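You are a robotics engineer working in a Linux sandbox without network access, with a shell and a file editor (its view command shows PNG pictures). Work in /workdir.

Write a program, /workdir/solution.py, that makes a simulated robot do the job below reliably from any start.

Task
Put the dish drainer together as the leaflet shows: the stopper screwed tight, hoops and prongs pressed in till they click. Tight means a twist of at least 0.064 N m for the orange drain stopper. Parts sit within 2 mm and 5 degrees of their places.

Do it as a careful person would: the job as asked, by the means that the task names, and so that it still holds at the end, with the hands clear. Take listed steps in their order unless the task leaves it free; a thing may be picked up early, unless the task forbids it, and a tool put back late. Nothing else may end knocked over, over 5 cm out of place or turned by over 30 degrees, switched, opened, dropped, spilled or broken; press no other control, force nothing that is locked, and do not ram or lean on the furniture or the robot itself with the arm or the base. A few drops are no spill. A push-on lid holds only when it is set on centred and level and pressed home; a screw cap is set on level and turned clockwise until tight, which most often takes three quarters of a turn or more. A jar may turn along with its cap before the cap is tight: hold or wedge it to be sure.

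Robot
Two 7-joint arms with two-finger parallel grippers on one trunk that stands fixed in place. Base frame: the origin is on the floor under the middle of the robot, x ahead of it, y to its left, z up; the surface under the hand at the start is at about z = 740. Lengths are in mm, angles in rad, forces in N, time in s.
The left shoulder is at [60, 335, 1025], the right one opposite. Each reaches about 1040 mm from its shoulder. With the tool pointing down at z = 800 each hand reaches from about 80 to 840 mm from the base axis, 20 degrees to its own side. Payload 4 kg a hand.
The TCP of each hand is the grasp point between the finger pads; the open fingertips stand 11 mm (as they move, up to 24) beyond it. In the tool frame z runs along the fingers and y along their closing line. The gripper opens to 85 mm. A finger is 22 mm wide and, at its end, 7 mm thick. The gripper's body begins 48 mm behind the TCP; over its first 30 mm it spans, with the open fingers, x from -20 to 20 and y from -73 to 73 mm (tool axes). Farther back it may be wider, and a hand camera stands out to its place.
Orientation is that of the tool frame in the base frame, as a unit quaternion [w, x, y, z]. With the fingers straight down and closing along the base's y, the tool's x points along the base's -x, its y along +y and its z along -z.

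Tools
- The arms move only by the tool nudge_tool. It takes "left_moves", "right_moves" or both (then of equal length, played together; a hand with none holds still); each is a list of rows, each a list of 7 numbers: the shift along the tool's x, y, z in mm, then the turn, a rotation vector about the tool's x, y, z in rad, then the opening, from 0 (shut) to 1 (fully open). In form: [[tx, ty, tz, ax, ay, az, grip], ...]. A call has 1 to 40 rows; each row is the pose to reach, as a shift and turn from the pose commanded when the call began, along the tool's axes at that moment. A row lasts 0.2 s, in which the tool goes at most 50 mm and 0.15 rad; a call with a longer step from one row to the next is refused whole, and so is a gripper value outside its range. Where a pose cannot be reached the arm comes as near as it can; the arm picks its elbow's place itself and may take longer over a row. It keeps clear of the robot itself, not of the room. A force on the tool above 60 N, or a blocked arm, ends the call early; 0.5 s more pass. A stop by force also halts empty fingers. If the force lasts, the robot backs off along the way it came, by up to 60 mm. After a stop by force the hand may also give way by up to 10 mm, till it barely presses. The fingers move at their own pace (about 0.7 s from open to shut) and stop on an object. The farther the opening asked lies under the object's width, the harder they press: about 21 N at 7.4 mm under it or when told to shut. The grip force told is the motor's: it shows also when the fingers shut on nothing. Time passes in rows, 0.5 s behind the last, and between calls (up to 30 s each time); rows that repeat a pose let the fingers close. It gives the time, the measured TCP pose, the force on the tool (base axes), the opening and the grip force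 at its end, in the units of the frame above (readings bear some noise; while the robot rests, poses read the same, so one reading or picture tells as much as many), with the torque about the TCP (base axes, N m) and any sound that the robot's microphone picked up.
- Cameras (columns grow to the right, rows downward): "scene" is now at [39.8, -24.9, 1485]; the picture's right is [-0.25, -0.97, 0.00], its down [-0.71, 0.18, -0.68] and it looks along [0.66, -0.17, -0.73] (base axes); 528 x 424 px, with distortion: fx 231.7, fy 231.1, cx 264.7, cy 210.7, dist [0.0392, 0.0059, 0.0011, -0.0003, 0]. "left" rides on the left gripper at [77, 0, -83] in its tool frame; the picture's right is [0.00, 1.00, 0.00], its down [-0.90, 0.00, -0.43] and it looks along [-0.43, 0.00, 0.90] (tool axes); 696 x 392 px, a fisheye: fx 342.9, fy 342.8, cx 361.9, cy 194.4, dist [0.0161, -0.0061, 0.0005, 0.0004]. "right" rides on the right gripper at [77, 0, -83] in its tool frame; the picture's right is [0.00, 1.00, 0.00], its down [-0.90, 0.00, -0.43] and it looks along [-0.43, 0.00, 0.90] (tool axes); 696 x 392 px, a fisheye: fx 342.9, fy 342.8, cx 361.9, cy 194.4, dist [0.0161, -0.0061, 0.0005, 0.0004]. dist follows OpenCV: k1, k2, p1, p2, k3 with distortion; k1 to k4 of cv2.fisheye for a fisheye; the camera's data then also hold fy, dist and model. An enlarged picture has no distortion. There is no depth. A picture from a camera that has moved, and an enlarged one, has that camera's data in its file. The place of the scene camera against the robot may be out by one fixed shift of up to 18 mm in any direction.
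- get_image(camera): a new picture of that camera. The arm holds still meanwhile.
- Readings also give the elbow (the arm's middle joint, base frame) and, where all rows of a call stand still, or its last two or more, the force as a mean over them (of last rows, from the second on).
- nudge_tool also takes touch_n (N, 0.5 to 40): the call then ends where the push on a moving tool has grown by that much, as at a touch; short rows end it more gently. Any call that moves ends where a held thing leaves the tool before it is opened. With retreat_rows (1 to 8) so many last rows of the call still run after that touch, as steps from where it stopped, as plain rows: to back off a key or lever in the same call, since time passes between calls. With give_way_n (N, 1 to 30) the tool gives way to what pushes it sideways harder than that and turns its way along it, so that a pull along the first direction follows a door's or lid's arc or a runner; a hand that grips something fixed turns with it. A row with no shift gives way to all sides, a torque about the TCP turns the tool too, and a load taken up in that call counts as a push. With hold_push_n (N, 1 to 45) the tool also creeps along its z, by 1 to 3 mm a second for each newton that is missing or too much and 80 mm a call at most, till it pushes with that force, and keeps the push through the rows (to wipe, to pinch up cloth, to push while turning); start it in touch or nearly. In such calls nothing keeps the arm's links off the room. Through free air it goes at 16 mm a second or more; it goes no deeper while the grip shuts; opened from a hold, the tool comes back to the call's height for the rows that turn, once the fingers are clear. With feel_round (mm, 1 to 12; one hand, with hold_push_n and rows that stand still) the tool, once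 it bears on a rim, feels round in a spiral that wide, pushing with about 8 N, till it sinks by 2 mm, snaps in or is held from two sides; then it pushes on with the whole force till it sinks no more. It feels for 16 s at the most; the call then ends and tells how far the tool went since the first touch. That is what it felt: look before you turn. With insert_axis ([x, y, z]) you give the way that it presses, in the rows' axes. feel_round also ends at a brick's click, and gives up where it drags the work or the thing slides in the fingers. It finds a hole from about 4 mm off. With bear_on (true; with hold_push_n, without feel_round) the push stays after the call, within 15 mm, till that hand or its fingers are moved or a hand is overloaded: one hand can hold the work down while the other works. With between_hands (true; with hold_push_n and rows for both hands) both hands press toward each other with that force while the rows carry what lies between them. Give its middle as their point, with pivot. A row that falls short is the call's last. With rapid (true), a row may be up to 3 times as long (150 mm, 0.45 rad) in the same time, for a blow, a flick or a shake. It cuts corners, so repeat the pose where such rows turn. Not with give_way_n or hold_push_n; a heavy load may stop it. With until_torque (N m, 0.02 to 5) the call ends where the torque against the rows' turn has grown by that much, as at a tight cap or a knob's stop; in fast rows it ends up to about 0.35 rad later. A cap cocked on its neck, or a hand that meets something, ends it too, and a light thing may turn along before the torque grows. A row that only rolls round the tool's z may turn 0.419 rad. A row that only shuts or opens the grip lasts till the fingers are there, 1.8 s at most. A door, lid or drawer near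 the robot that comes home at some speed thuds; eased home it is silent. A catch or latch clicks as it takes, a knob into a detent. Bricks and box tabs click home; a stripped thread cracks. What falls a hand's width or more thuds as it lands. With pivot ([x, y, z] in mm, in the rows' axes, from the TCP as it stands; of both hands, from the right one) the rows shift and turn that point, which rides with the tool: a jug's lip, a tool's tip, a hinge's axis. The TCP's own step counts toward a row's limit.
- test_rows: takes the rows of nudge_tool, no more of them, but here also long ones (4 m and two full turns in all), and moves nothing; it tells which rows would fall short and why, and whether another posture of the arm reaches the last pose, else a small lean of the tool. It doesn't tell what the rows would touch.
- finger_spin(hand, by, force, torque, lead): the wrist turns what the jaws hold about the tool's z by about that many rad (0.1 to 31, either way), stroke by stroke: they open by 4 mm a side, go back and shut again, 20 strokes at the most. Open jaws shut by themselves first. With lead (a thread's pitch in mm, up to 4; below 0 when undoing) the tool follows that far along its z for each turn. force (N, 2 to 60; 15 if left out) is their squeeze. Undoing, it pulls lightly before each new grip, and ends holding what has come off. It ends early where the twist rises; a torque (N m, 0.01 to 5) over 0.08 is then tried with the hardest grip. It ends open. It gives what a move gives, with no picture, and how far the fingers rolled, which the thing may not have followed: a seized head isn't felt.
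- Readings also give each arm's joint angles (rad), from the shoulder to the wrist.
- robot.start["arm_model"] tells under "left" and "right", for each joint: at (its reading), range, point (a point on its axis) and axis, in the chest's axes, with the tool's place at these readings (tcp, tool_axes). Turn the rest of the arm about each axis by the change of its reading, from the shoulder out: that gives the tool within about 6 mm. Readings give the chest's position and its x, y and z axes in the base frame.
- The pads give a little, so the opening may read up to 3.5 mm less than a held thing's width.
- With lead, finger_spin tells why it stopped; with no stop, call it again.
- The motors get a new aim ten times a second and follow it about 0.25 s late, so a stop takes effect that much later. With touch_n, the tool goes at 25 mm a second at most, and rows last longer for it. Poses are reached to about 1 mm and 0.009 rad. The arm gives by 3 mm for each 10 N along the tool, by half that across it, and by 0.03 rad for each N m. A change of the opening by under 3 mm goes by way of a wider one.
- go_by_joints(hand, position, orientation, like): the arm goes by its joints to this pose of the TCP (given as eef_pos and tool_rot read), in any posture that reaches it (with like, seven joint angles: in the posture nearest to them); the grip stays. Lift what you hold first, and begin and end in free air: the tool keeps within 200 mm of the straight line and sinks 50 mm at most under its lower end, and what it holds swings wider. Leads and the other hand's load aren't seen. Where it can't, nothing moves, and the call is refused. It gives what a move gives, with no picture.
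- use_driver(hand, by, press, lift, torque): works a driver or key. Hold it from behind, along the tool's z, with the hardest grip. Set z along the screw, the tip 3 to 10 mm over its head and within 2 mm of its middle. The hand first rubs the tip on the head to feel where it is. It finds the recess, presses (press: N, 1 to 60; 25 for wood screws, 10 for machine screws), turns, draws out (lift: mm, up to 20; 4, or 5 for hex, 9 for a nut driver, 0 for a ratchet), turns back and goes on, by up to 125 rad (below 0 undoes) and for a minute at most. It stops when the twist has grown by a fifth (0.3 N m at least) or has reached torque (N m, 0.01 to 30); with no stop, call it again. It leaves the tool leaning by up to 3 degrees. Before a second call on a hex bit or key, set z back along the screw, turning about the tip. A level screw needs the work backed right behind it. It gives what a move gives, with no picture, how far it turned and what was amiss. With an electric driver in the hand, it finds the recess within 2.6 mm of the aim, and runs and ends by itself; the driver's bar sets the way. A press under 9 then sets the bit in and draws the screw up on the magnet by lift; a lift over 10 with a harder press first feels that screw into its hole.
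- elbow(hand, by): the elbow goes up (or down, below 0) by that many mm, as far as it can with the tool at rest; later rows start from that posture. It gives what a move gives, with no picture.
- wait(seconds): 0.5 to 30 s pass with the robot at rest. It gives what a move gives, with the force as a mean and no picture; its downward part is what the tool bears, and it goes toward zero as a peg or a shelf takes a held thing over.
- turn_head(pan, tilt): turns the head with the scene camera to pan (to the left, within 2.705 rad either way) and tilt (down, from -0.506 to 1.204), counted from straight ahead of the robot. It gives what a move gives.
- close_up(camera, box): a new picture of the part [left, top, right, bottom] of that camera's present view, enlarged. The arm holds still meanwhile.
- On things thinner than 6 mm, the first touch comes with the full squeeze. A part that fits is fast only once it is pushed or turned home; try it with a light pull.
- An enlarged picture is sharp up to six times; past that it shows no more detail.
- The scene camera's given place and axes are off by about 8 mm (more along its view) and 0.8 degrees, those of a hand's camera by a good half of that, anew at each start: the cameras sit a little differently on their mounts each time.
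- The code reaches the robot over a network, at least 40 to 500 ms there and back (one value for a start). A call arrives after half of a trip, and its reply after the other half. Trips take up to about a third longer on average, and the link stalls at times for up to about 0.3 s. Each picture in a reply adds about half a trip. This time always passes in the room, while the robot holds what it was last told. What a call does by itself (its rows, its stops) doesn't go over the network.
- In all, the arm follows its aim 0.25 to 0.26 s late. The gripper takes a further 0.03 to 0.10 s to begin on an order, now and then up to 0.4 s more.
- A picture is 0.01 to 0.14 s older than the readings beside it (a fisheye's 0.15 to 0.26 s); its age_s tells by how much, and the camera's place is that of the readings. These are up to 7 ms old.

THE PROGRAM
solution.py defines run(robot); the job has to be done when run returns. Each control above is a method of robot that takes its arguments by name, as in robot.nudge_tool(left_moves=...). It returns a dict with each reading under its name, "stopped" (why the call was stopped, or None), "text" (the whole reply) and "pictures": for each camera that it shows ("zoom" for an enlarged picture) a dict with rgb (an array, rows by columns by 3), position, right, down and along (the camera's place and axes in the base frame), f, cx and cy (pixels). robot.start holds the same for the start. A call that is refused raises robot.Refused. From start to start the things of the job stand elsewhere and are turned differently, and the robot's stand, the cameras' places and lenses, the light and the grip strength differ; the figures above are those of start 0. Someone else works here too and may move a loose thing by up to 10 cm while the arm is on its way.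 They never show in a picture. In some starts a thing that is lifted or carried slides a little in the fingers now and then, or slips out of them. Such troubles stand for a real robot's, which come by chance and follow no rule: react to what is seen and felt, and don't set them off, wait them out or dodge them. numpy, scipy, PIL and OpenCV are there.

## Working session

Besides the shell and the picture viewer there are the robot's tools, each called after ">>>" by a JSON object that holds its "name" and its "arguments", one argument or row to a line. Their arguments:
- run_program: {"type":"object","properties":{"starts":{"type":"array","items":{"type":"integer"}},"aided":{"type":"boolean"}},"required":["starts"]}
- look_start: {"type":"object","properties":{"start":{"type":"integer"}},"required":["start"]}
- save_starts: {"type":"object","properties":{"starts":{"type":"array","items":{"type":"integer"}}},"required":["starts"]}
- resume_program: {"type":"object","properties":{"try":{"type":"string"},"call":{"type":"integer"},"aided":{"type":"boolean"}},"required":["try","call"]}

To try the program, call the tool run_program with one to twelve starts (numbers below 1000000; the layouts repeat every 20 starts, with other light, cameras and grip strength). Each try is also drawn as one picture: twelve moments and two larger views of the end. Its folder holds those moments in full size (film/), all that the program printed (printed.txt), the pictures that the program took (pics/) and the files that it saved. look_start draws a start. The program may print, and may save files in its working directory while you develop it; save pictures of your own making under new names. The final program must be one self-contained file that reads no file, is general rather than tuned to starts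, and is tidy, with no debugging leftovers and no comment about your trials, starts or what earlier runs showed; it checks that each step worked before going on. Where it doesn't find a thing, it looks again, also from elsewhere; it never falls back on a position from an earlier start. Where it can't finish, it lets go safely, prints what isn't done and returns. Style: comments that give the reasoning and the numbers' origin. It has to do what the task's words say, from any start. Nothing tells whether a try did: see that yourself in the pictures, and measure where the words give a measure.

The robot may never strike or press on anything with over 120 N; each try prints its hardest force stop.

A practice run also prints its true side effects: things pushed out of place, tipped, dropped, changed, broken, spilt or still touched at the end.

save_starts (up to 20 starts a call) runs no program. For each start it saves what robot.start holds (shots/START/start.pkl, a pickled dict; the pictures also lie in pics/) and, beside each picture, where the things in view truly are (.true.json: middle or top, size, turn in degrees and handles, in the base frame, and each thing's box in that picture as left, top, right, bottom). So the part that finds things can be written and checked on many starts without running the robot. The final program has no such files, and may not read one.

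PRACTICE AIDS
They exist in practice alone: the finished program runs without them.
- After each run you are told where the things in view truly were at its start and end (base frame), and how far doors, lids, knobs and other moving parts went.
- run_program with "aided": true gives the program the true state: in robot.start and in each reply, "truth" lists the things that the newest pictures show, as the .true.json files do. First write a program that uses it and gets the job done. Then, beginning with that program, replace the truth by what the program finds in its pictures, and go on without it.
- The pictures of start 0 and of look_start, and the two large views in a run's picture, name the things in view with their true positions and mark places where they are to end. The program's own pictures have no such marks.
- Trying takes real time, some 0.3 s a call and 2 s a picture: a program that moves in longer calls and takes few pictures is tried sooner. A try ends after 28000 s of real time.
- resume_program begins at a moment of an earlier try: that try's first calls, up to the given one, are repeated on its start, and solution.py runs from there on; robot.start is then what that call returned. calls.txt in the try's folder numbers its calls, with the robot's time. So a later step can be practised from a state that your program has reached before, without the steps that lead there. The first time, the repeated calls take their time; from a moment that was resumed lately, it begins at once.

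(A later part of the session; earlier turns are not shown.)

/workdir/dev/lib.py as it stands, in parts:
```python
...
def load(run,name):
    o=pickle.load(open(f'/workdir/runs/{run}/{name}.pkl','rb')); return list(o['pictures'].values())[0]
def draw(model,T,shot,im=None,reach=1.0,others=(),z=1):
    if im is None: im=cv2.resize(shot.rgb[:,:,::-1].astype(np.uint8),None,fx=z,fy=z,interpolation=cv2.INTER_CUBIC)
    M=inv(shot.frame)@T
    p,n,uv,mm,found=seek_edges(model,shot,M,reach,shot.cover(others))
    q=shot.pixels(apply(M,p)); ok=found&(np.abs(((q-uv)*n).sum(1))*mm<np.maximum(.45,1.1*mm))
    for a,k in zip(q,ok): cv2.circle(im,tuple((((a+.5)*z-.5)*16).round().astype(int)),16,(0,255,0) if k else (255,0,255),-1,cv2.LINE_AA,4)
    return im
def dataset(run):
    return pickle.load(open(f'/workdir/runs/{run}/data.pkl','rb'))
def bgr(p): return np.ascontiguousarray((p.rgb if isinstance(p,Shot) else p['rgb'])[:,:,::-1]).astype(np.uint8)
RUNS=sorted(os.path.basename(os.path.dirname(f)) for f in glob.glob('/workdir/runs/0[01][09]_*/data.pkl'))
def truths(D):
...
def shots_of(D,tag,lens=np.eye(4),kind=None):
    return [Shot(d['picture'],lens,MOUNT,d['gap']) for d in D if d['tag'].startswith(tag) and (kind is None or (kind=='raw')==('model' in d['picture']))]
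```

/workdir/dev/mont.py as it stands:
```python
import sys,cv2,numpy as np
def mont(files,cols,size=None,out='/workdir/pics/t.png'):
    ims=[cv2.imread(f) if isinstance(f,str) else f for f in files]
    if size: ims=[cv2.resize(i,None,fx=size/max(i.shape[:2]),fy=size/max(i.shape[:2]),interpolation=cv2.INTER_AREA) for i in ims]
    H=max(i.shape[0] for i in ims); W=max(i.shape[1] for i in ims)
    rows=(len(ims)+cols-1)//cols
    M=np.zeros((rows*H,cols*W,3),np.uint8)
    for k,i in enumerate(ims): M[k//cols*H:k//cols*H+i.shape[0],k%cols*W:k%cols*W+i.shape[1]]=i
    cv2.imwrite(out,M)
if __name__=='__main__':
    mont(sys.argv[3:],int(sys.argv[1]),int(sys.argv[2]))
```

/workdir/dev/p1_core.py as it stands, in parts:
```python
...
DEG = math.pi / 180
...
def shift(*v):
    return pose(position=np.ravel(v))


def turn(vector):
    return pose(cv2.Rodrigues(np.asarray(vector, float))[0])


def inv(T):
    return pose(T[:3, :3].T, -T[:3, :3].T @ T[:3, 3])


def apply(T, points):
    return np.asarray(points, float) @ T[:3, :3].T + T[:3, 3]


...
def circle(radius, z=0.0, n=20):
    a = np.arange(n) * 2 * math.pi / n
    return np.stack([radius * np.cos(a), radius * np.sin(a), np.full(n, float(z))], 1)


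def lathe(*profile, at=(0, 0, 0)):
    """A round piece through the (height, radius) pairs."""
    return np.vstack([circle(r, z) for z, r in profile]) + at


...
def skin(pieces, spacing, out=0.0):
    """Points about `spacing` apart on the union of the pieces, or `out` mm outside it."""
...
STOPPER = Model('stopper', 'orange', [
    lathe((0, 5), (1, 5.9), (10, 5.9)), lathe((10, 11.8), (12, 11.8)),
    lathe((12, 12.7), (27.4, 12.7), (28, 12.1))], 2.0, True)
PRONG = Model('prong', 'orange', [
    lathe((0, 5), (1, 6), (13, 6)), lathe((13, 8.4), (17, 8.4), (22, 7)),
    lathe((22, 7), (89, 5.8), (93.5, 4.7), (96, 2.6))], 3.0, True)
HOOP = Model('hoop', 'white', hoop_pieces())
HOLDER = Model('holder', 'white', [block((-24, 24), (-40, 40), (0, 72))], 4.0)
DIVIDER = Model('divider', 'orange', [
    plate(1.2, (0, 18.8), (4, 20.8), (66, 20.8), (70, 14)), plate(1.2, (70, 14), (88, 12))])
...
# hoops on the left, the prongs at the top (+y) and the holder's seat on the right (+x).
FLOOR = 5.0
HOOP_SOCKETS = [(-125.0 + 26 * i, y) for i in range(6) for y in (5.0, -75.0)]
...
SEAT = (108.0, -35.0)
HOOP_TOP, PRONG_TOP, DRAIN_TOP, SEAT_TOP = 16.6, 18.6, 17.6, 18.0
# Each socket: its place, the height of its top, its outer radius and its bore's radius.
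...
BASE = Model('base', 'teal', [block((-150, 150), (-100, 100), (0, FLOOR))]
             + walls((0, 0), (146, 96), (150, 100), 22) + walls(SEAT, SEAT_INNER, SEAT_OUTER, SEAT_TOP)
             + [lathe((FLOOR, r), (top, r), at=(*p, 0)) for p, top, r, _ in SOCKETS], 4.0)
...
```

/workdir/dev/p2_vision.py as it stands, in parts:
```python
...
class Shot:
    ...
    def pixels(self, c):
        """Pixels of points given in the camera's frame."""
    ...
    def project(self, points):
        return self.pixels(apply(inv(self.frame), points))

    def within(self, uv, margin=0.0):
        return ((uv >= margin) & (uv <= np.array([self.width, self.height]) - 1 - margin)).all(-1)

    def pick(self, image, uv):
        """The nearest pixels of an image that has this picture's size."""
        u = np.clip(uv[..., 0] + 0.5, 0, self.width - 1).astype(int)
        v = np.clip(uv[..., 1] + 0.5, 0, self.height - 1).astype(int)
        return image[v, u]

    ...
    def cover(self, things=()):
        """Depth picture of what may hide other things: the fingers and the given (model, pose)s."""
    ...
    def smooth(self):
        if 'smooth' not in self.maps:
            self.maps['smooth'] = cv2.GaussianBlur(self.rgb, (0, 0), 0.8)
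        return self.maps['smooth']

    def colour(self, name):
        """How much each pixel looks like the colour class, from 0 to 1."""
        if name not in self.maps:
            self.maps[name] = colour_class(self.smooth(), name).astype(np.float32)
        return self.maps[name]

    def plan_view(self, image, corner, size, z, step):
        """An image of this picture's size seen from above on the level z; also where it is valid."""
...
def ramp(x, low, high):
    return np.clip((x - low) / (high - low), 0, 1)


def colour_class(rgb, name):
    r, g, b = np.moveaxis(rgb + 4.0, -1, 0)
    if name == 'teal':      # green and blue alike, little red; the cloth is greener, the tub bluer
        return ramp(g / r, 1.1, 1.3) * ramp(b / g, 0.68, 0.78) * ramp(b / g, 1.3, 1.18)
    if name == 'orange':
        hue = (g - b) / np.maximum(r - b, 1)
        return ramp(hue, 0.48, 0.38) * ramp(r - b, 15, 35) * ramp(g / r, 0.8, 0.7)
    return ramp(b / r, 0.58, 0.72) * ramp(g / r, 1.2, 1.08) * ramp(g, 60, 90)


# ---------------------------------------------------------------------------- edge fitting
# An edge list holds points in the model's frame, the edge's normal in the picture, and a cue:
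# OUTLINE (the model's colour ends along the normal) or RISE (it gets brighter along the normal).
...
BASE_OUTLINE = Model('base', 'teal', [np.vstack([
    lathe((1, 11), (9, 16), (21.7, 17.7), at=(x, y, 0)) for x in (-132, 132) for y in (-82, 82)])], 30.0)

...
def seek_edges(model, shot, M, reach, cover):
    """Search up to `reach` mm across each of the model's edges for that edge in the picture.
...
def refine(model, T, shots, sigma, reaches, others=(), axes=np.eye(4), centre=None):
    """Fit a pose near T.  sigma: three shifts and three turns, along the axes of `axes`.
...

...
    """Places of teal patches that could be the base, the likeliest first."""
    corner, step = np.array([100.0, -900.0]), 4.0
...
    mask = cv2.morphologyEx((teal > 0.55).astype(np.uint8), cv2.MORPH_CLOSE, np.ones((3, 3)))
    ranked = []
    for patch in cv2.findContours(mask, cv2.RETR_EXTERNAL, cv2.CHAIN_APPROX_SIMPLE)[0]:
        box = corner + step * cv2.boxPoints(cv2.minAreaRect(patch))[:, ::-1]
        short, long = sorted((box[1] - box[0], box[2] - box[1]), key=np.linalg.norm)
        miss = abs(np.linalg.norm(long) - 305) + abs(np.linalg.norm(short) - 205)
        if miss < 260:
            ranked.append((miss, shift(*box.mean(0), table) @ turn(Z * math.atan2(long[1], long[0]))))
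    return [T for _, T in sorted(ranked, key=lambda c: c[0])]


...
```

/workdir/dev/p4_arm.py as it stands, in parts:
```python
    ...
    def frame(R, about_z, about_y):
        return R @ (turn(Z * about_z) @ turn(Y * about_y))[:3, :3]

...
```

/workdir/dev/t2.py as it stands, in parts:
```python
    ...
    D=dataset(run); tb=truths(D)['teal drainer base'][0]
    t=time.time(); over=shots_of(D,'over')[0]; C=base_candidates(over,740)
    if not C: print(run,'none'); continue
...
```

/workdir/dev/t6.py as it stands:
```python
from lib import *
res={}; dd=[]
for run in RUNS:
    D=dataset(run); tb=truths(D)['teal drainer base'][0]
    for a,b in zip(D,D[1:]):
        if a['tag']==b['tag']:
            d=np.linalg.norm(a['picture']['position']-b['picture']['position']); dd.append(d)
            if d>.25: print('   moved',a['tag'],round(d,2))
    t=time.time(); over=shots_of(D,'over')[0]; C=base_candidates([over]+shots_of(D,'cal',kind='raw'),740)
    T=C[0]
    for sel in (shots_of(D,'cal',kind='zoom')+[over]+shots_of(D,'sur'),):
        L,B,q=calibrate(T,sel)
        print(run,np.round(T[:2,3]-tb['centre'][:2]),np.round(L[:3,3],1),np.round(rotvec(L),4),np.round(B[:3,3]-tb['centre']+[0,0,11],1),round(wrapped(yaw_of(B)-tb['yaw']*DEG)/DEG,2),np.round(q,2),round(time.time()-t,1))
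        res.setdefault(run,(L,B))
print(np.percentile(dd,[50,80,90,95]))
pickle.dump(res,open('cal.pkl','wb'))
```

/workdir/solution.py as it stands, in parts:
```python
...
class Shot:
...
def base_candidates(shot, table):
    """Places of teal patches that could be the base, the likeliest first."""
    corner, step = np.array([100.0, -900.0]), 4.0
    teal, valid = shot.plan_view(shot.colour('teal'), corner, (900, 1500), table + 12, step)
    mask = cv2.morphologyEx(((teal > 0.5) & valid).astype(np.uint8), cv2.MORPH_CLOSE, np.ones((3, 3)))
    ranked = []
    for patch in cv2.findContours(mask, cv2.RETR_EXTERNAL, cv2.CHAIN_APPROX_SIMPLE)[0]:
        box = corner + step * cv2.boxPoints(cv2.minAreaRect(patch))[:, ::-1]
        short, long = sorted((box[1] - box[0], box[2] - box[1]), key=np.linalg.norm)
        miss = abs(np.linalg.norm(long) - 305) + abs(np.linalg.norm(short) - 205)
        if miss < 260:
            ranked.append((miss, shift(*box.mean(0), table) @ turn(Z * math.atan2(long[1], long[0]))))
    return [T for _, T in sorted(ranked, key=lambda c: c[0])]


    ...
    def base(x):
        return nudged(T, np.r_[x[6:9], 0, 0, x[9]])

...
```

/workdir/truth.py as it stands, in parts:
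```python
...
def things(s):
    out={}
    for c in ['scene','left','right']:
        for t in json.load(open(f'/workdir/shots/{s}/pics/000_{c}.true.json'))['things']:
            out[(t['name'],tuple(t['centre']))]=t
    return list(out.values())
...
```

```bash
cd /workdir/dev && python3 - <<'E'
s=open('p1_core.py').read()
s=s.replace("FLOOR = 3.6","FLOOR = 5.0").replace("15.2, 17.2, 16.2, 16.6","16.6, 18.6, 17.6, 18.0")
open('p1_core.py','w').write(s)
s=open('p2_vision.py').read()
a=s.index("def base_candidates"); b=s.index("    mask = cv2.morphologyEx")
s=s[:a]+'''def base_candidates(shots, table):
    """Places of teal patches that could be the base, the likeliest first."""
    corner, step = np.array([100.0, -900.0]), 4.0
    views = [s.plan_view(s.colour('teal'), corner, (900, 1500), table + 15, step) for s in shots]
    teal = sum(v * valid for v, valid in views) / np.maximum(sum(valid for _, valid in views), 1)
'''+s[b:]
s=s.replace("((teal > 0.5) & valid).astype(np.uint8)","(teal > 0.55).astype(np.uint8)")
s=s.replace("lathe((1, 11), (9, 16), (21.3, 17.7), at=(x, y, 0))","lathe((1, 11), (9, 16), (21.7, 17.7), at=(x, y, 0))")
open('p2_vision.py','w').write(s)
s=open('t6.py').read()
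s=s.replace("base_candidates(over,740)","base_candidates([over]+shots_of(D,'cal',kind='raw'),740)").replace(", shots_of(D,'cal',kind='raw')+[over]+shots_of(D,'sur')):",",):")
open('t6.py','w').write(s)
E
python3 t6.py | cut -c1-150
cat > t7.py <<'E'
from lib import *
cal=pickle.load(open('cal.pkl','rb'))
NAMES={'white plate hoop':(HOOP,90),'orange glass prong':(PRONG,0),'white cutlery holder':(HOLDER,0),'orange cutlery divider':(DIVIDER,0),'orange drain stopper':(STOPPER,0)}
out={}; samples={}
for run in RUNS:
    D=dataset(run); L,B=cal[run]; TT=truths(D); S=shots_of(D,'',L); things=[]
    for n,(m,dy) in NAMES.items():
        for t in TT[n]:
            if t.get('tilt',0)>3: continue
            things.append([m,shift(t['centre'])@turn(Z*(t['yaw']+dy)*DEG)@shift(-m.centre)])
    qs={}
    for i,(m,T) in enumerate(things):
        near=[s for s in S if s.within(s.project(apply(T,m.centre)),10) and np.linalg.norm(s.frame[:3,3]-T[:3,3])<480]
        oth=[o for j,o in enumerate(things) if j!=i and np.linalg.norm(o[1][:3,3]-T[:3,3])<130]
        T1,q=refine(m,T,near,(2,2,2,.02,.02,.02),(2,1.2,1),oth)
        qs.setdefault(m.name,[]).append((q,*(apply(T1,m.centre)-apply(T,m.centre))))
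        things[i][1]=T1
        core=m.skin if m is HOLDER else apply(np.eye(4),np.array([p.mean(0) for p in m.pieces]))
        if m is HOLDER: core=m.centre+(m.skin[::15]-m.centre)*.85
        for s in near:
            p=apply(T1,core); uv=s.project(p); d=np.linalg.norm(p-s.frame[:3,3],axis=1)
            ok=s.within(uv,3)&(s.pick(s.cover(oth),uv)>1e5)
            samples.setdefault(m.name,[]).append(s.pick(s.smooth(),uv[ok]))
    rng=np.random.default_rng(0)
    for s in S:
        p=np.c_[B[0,3]+rng.uniform(-130,100,150),B[1,3]+rng.uniform(-450,400,150),np.full(150,740)]
        uv=s.project(p); ok=s.within(uv,3)&(s.pick(cv2.erode(s.cover(things+[(BASE,B)]),np.ones((15,15))),uv)>1e5)
        samples.setdefault('wood',[]).append(s.pick(s.smooth(),uv[ok]))
        p=apply(B,np.c_[rng.uniform(-140,140,60),rng.uniform(-90,90,60),np.full(60,8)]); uv=s.project(p); ok=s.within(uv,3)&(s.pick(s.cover(things),uv)>1e5)
        samples.setdefault('base',[]).append(s.pick(s.smooth(),uv[ok]))
    out[run]=[(m.name,T) for m,T in things]
    print(run,{k:np.round(np.mean(v,0),2).tolist() for k,v in qs.items()})
pickle.dump(out,open('poses.pkl','wb')); samples={k:np.vstack(v) for k,v in samples.items()}; pickle.dump(samples,open('samples.pkl','wb'))
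im=np.full((700,1500,3),255,np.uint8); col=dict(wood=(60,120,120),base=(160,160,0),hoop=(255,0,0),holder=(255,0,255),prong=(0,0,255),stopper=(0,160,0),divider=(0,0,0))
for k,c in col.items():
    v=samples[k]+4; v=v[np.random.permutation(len(v))[:6000 if k in('wood','base') else 1500]]
    for r,g,b in v:
        cv2.circle(im,(int(g/r*500),int(700-b/r*500)),1,c,-1); cv2.circle(im,(int(800+r*2.6),int(700-g/r*500)),1,c,-1)
for t in np.arange(0,1.5,.1): cv2.line(im,(int(t*500),0),(int(t*500),700),(200,200,200)); cv2.line(im,(0,int(700-t*500)),(1500,int(700-t*500)),(200,200,200)); cv2.putText(im,'%.1f'%t,(int(t*500),695),0,.4,(0,0,0)); cv2.putText(im,'%.1f'%t,(0,int(700-t*500)),0,.4,(0,0,0))
cv2.imwrite('/workdir/pics/t.png',im)
E
python3 t7.py
```

```text
009_start0 [3. 0.] [-1.5 -1.2  3.6] [-0.0074 -0.0007 -0.0074] [0.8 0.4 0.3] -0.1 [1.   1.   0.97 1.   0.97 0.93 0.   0.94 0.92 0.99] 0.6
009_start11 [-0. -1.] [-0.4  1.7 -4.7] [-0.0099  0.0035 -0.0014] [0.1 0.1 0.3] -0.22 [0.98 1.   0.99 1.   0.99 0.89 0.   0.93 0.   0.99] 0.5
   moved cal1 0.37
009_start12 [ 1. -3.] [ 0.2 -2.1 -1.9] [ 0.005  -0.0009 -0.0008] [-0.8 -0.6  0.3] -0.37 [0.97 0.59 0.97 0.97 0.92 0.89 0.   0.93 0.96 0.99] 0.4
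009_start5 [-1.  2.] [-3.   3.8  3. ] [-0.0044 -0.0027  0.0006] [-0.9  0.6  0.8] -0.21 [0.98 1.   0.97 1.   1.   0.91 0.   0.94 0.95 0.99] 0.4
010_start101 [ 3. -3.] [-2.7 -4.7 -1.3] [ 0.0025 -0.0023  0.0015] [-0.3  0.2  0.3] 0.13 [0.96 1.   0.96 0.99 0.97 0.87 0.   0.94 0.96 1.  ] 0.4
010_start103 [ 0. -1.] [2.  0.3 6.5] [0.0001 0.0004 0.0111] [ 0.5 -0.9  0.3] 0.42 [0.99 1.   0.99 1.   0.99 0.63 0.   0.95 0.84 1.  ] 0.4
   moved cal4 0.37
   moved hoop 1.21
010_start104 [ 1. -2.] [ 3.4 -0.1 -2. ] [-0.0009 -0.0001 -0.0049] [ 0.7 -1.   0.3] -0.12 [0.96 1.   0.99 1.   0.98 0.9  0.   0.97 0.8  0.99] 0.5
010_start108 [ 0. -2.] [ 5.5 -1.8  5.9] [ 0.0061 -0.0063  0.0068] [-0.5  0.4  0.5] -0.41 [0.99 1.   1.   0.99 1.   0.88 0.   0.98 0.4  1.  ] 0.4
010_start110 [ 2. -2.] [ -2.7   0.1 -10.2] [-0.0082  0.0095 -0.001 ] [ 0.2 -0.4  0.5] -0.48 [0.99 1.   0.98 1.   0.98 0.86 0.   0.92 0.   1.  ] 0.4
   moved cal2 0.3
010_start117 [1. 0.] [-1.5 -0.1 -0.4] [ 0.0013  0.0095 -0.0038] [-2.2  1.   0.1] -0.43 [0.96 1.   0.97 0.99 0.95 0.72 0.   0.91 1.   0.95] 0.4
010_start118 [ 5. -1.] [-4.6 -1.1 -7.4] [-0.0052 -0.0073 -0.001 ] [ 0.6 -1.   0.5] 0.11 [0.99 0.99 0.99 1.   0.99 0.86 0.   0.96 0.92 0.99] 0.5
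010_start119 [1. 1.] [ 4.2  2.2 10.8] [ 0.0037 -0.0006  0.0017] [-0.7  0.3  0.5] -0.22 [0.99 1.   0.97 1.   0.98 0.85 0.   0.94 0.92 0.99] 0.5
[0.14142136 0.2236068  0.2236068  0.24494897]
009_start0 {'hoop': [0.82, 0.98, 0.22, -0.51], 'prong': [0.86, 0.8, 0.64, 0.25], 'divider': [0.54, 0.59, 0.66, 0.39], 'stopper': [0.67, 0.63, -0.36, 0.2]}
009_start11 {'hoop': [0.86, 0.55, 0.35, -0.71], 'prong': [0.86, 0.28, 0.63, 0.21], 'divider': [0.67, 0.48, 0.33, -0.57], 'stopper': [0.68, 0.59, 0.41, 0.44]}
009_start12 {'hoop': [0.76, -0.49, -0.77, -0.57], 'prong': [0.88, -0.61, -0.75, 0.74], 'holder': [0.83, -0.53, -0.62, -0.07], 'divider': [0.69, -0.14, -0.21, -0.51]}
009_start5 {'hoop': [0.78, -0.91, 0.28, -0.35], 'prong': [0.85, -1.04, 0.43, 0.94], 'holder': [0.9, -0.29, 0.52, 0.45], 'divider': [0.72, -0.02, 0.22, 0.33]}
010_start101 {'hoop': [0.73, -0.73, -0.55, -0.64], 'prong': [0.84, -0.94, -0.36, 0.22], 'holder': [0.91, -0.1, 0.43, -0.43], 'divider': [0.54, -0.4, 0.62, -0.25], 'stopper': [0.7, 0.5, -0.39, -0.31]}
010_start103 {'hoop': [0.83, 0.7, -0.89, -0.74], 'prong': [0.83, 0.75, -0.43, 0.27], 'holder': [0.88, 1.05, -0.82, -0.17], 'divider': [0.73, 1.02, -0.69, -0.36], 'stopper': [0.69, 1.05, -0.9, 0.04]}
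010_start104 {'hoop': [0.77, 0.32, -1.08, -0.48], 'prong': [0.84, 0.13, -0.39, 0.36], 'holder': [0.85, 0.36, -0.53, 0.12], 'divider': [0.74, 0.0, -0.82, 0.1], 'stopper': [0.68, 0.19, -0.63, -0.11]}
010_start108 {'hoop': [0.83, -0.94, -0.18, -0.59], 'prong': [0.86, -0.85, -0.54, 0.54], 'divider': [0.61, -0.86, -0.06, -0.17], 'stopper': [0.77, 0.08, 0.05, 0.08]}
010_start110 {'hoop': [0.84, -0.03, -0.87, -0.65], 'prong': [0.85, -0.08, -0.77, 0.69], 'divider': [0.58, 0.47, -0.4, -0.33], 'stopper': [0.76, 0.05, -0.21, 0.43]}
010_start117 {'hoop': [0.7, -1.46, 0.28, -0.34], 'prong': [0.81, -1.61, 0.01, 0.54], 'holder': [0.81, -1.45, 0.85, 0.11], 'divider': [0.65, -1.06, 0.4, -0.44], 'stopper': [0.63, -0.98, 0.73, -0.19]}
010_start118 {'hoop': [0.82, 0.43, -0.6, -0.91], 'prong': [0.75, 0.37, -0.5, 0.25], 'holder': [0.76, 0.71, -0.19, 0.39], 'divider': [0.66, 0.46, -1.05, 0.23]}
010_start119 {'hoop': [0.81, -0.67, -0.04, -0.84], 'prong': [0.85, -0.65, 0.12, 0.64], 'divider': [0.62, -0.62, 0.74, -0.08], 'stopper': [0.69, -0.17, 0.41, 0.52]}
```

View /workdir/pics/t.png

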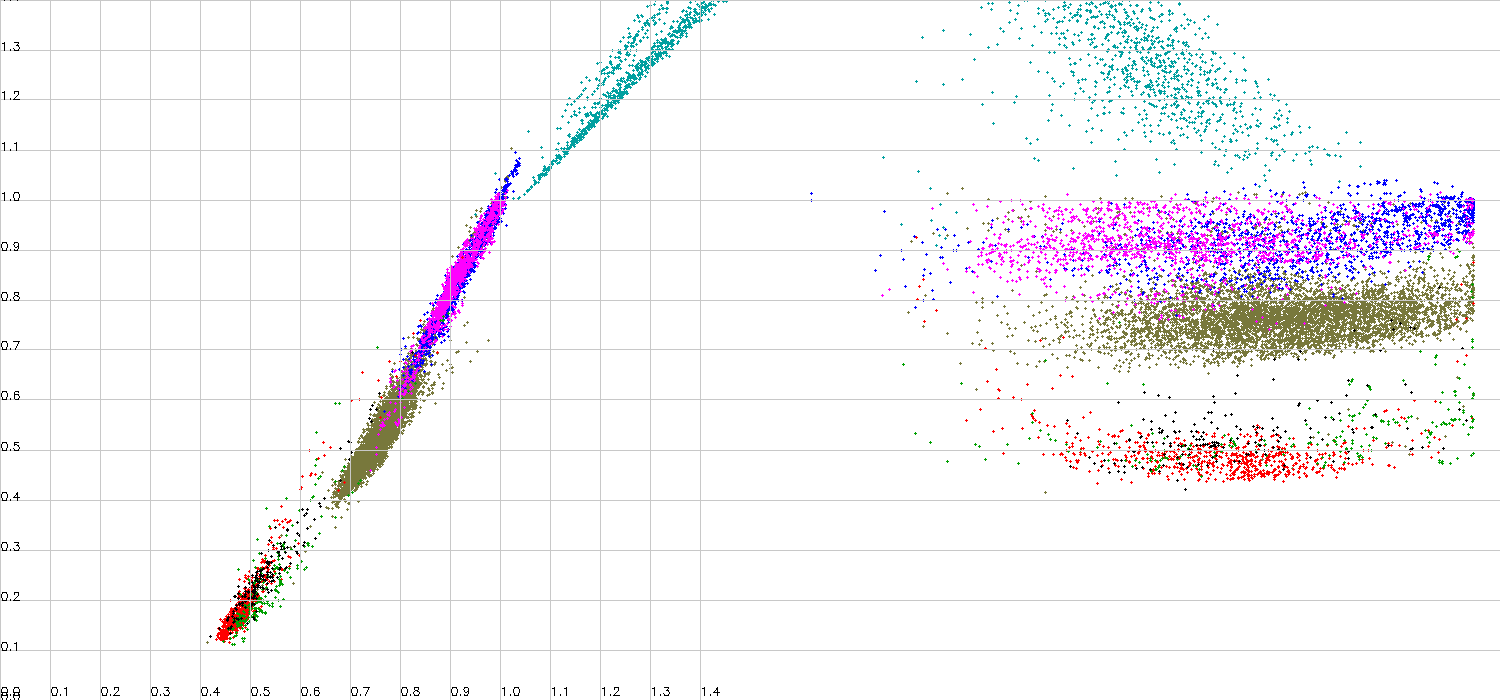

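```bash
cd /workdir/dev && python3 - <<'E'
s=open('p2_vision.py').read()
a=s.index("def colour_class"); b=s.index("# ---------------------------------------------------------------------------- edge fitting")
s=s[:a]+'''def colour_class(rgb, name):
    """Green over red tells the things apart in any light: it is about 0.5 on the orange parts,
    0.75 on the wood, 0.85 to 1 on the white parts and over 1.1 on the base."""
    r, g, b = np.moveaxis(rgb + 4.0, -1, 0)
    if name == 'teal':      # blue over green: the cloth has less, the tub more
        return ramp(g / r, 1.05, 1.2) * ramp(b / g, 0.68, 0.78) * ramp(b / g, 1.25, 1.15)
    if name == 'orange':
        return ramp(g / r, 0.70, 0.60) * ramp(r - b, 12, 28)
    return ramp(g / r, 0.79, 0.87) * ramp(g / r, 1.09, 1.03) * ramp(g, 40, 70)


'''+s[b:]
open('p2_vision.py','w').write(s)
E
cat > t8.py <<'E'
from lib import *
cal=pickle.load(open('cal.pkl','rb')); poses=pickle.load(open('poses.pkl','rb'))
M={m.name:m for m in (HOOP,PRONG,HOLDER,DIVIDER,STOPPER)}
ims=[]
for run in sys.argv[1:]:
  D=dataset(run); L,B=cal[run]; things=[(M[n],T) for n,T in poses[run]]
  for n in M:
    s=shots_of(D,n,L,'zoom')[0]
    c=[t for t in things if t[0].name==n]
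    if not c: continue
    m,T=min(c,key=lambda t:np.linalg.norm(s.project(apply(t[1],t[0].centre))-348))
    oth=[t for t in things if t[1] is not T]
    T1,q=refine(m,T,[s],(1,1,1,.02,.02,.02),(1.5,1,1),oth)
    im=draw(m,T1,s,others=oth); cv2.putText(im,f'{q:.2f} {np.round((T1-T)[:3,3],1)}',(5,20),0,.7,(255,255,255),2)
    uv=s.project(apply(T1,m.corners)); c=(uv.min(0)+uv.max(0))/2; h=min(348,np.ptp(uv,axis=0).max()/2+25); c=np.clip(c,h,696-h)
    print(run,n,round(q,2),np.round((T1-T)[:3,3],1))
    ims.append(cv2.resize(im[int(c[1]-h):int(c[1]+h),int(c[0]-h):int(c[0]+h)],(400,400),interpolation=cv2.INTER_AREA))
mont(ims,5)
E
python3 t8.py 010_start103 010_start104 010_start117
```

```text
010_start103 hoop 0.91 [ 0.1 -0.   0.2]
010_start103 prong 0.74 [ 0.1 -0.   0.1]
010_start103 holder 0.96 [-0.  -0.2  0.2]
010_start103 divider 0.91 [ 0.6 -0.5 -0. ]
010_start103 stopper 0.61 [-0.1 -0.   0.2]
010_start104 hoop 0.97 [-0.2 -0.2 -0.2]
010_start104 prong 0.72 [ 0.1 -0.1  0.1]
010_start104 holder 0.89 [-0.1 -0.   0.1]
010_start104 divider 0.73 [ 0.3 -0.2 -0. ]
010_start104 stopper 0.63 [ 0.  0. -0.]
010_start117 hoop 0.95 [ 0.6 -0.3  0.3]
010_start117 prong 0.8 [-0.  -0.   0.1]
010_start117 holder 1.0 [-0.2 -0.1  0.2]
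010_start117 divider 0.7 [-0.1  0.1 -0.1]
010_start117 stopper 0.69 [-0.   0.1  0.1]
```

View /workdir/pics/t.png

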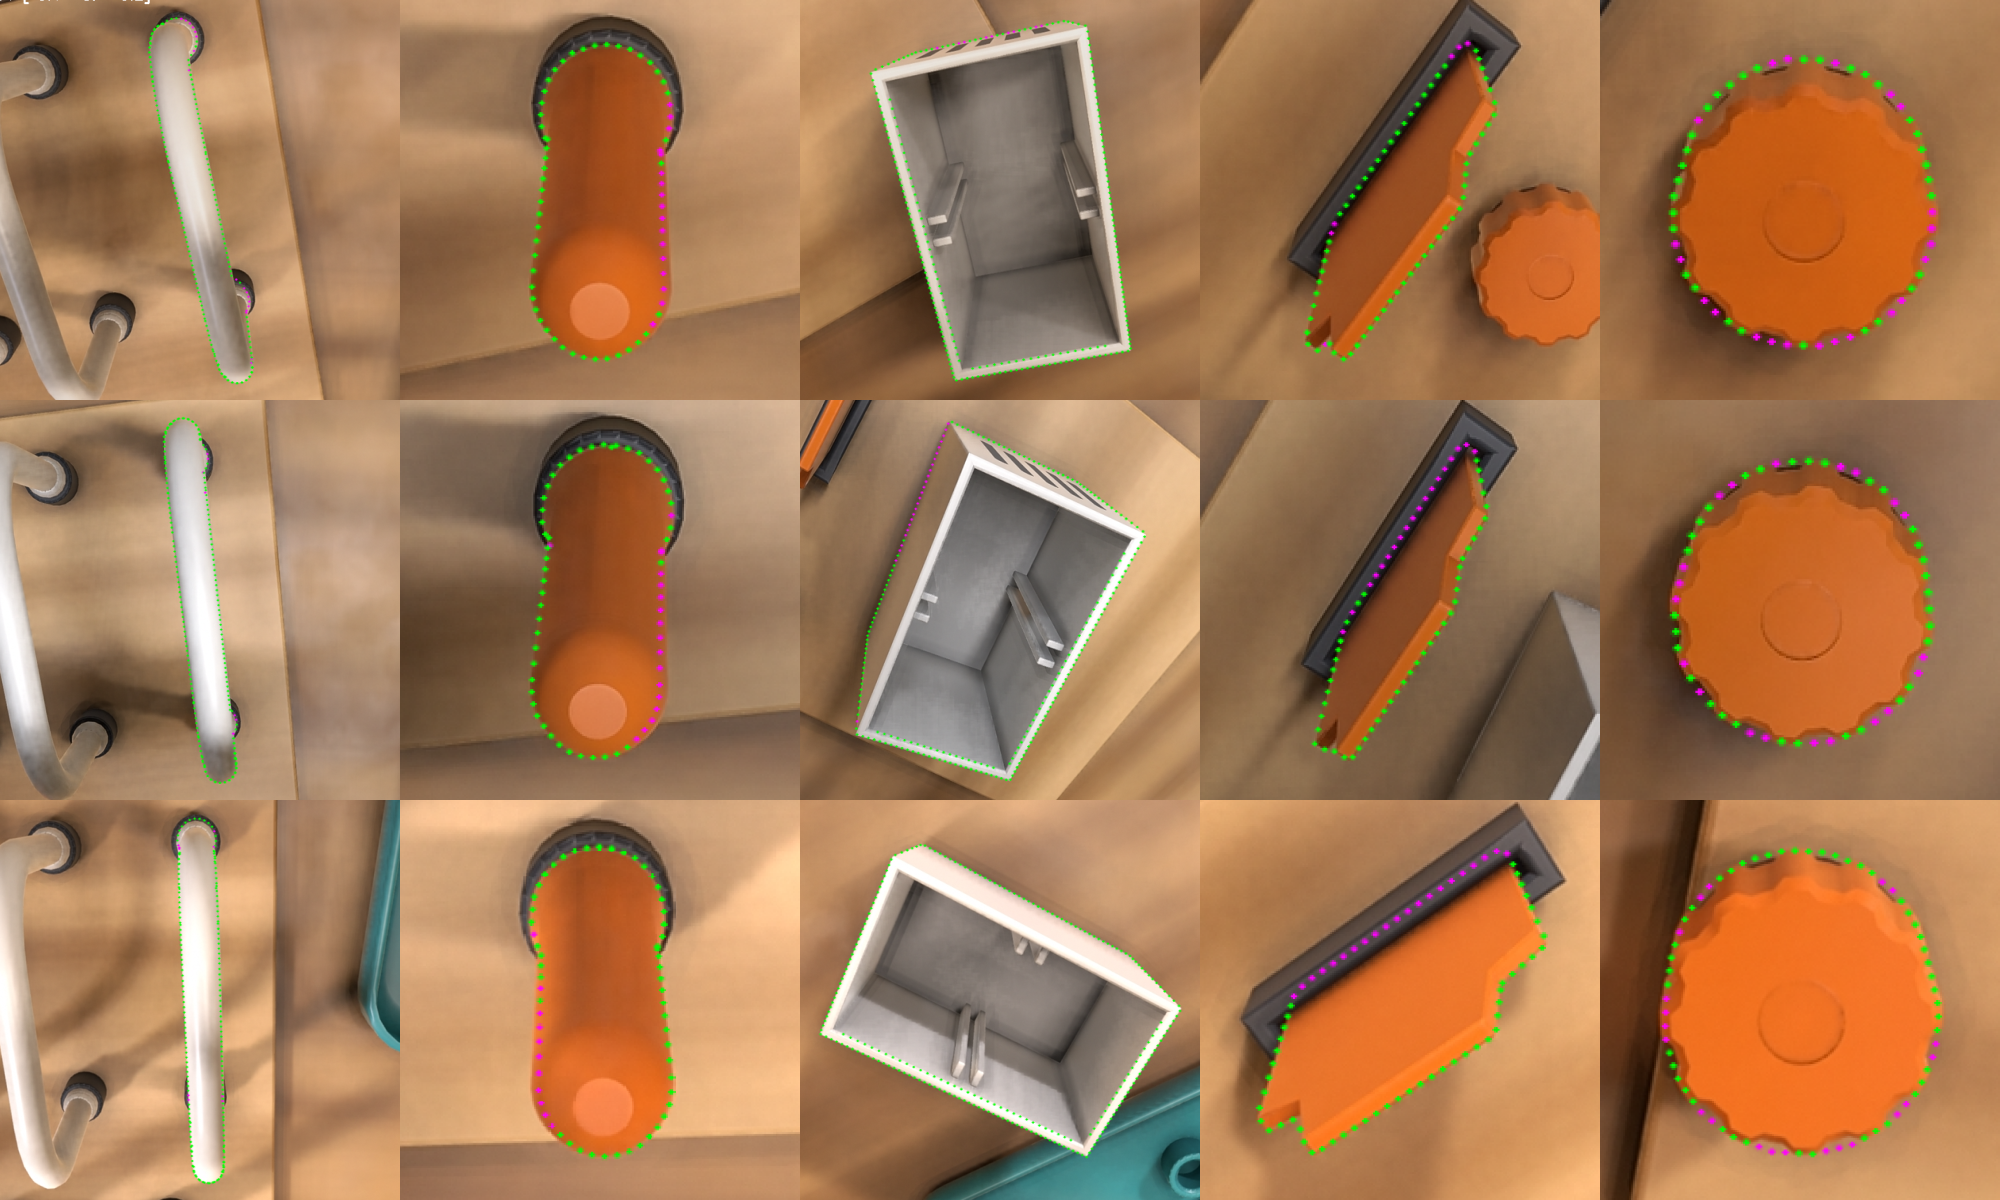

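```bash
cd /workdir/dev && cat > t9.py <<'E'
from lib import *
cal=pickle.load(open('cal.pkl','rb')); poses=pickle.load(open('poses.pkl','rb'))
M={m.name:m for m in (HOOP,PRONG,HOLDER,DIVIDER,STOPPER)}
R={}
for run in RUNS:
  D=dataset(run); L,B=cal[run]; things=[(M[n],T) for n,T in poses[run]]
  S=shots_of(D,'',L)
  for m,T in things:
    near=[s for s in S if s.within(s.project(apply(T,m.centre)),10) and np.linalg.norm(s.frame[:3,3]-T[:3,3])/s.f[0]<.75]
    if len(near)<2: continue
    oth=[t for t in things if t[1] is not T and np.linalg.norm(t[1][:3,3]-T[:3,3])<130]
    T1,q=refine(m,T,near,(1,1,1,.02,.02,.02),(2,2,2),oth)
    for s in near:
        if s.fisheye is not None: continue
        Mx=inv(s.frame)@T1; p,n,uv,mm,f=seek_edges(m,s,Mx,1.3,s.cover(oth))
        r=((uv-s.pixels(apply(Mx,p)))*n).sum(1)*mm
        R.setdefault(m.name,[]).append(np.c_[p,r][f])
for k,v in R.items():
    v=np.vstack(v); z=np.round(v[:,2]/4)*4 if k!='stopper' else np.round(v[:,2])
    print(k,' '.join(f'{int(a)}:{np.mean(v[z==a,3]):+.2f}({(z==a).sum()})' for a in np.unique(z) if (z==a).sum()>12))
E
python3 t9.py
python3 - <<'E'
from lib import *
ims=[]
for run,n,box in [('005_start3','prongL2z',None),('005_start3','hoopL2z',None),('006_start3','stopL2z',None),('005_start3','prongLz',None)]:
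    ims.append(bgr(load(run,n)))
mont(ims,4,500)
E
```

```text
hoop 0:-0.47(157) 12:+0.25(308) 16:+0.56(483) 24:+0.46(50) 28:+0.02(50) 32:+0.07(58) 36:+0.11(61) 40:+0.12(68) 44:+0.06(66) 48:+0.07(54) 52:+0.06(50) 56:+0.04(302) 60:+0.10(63) 64:+0.23(82) 68:+0.03(686) 72:+0.15(316) 76:+0.08(745) 80:+0.11(2677)
prong 0:-0.47(120) 12:+0.08(314) 16:+0.27(194) 28:+0.24(29) 32:+0.24(42) 36:+0.24(49) 40:+0.20(51) 44:+0.20(48) 48:+0.21(47) 52:+0.22(45) 56:+0.22(41) 60:+0.23(41) 64:+0.25(42) 68:+0.25(34) 72:+0.27(39) 76:+0.28(32) 80:+0.30(28) 84:+0.30(19) 88:+0.29(115) 92:+0.04(120)
divider 0:-1.00(103) 4:-0.81(13) 16:-0.29(20) 20:-0.02(19) 24:-0.09(25) 28:-0.04(23) 32:-0.10(19) 36:-0.08(24) 40:-0.15(20) 44:-0.10(24) 48:-0.19(24) 52:-0.25(19) 56:-0.20(18) 60:-0.21(24) 64:-0.08(54) 68:-0.06(123) 72:-0.11(28) 76:-0.11(18) 80:-0.10(26) 84:-0.12(28) 88:+0.01(329)
stopper 12:-0.21(240) 27:-0.17(327)
holder 0:-0.10(281) 20:+0.00(14) 32:+0.03(13) 36:-0.01(13) 44:+0.01(13) 52:+0.00(13) 56:-0.07(17) 60:-0.10(13) 64:-0.16(15) 68:-0.28(14) 72:+0.00(1557)
```

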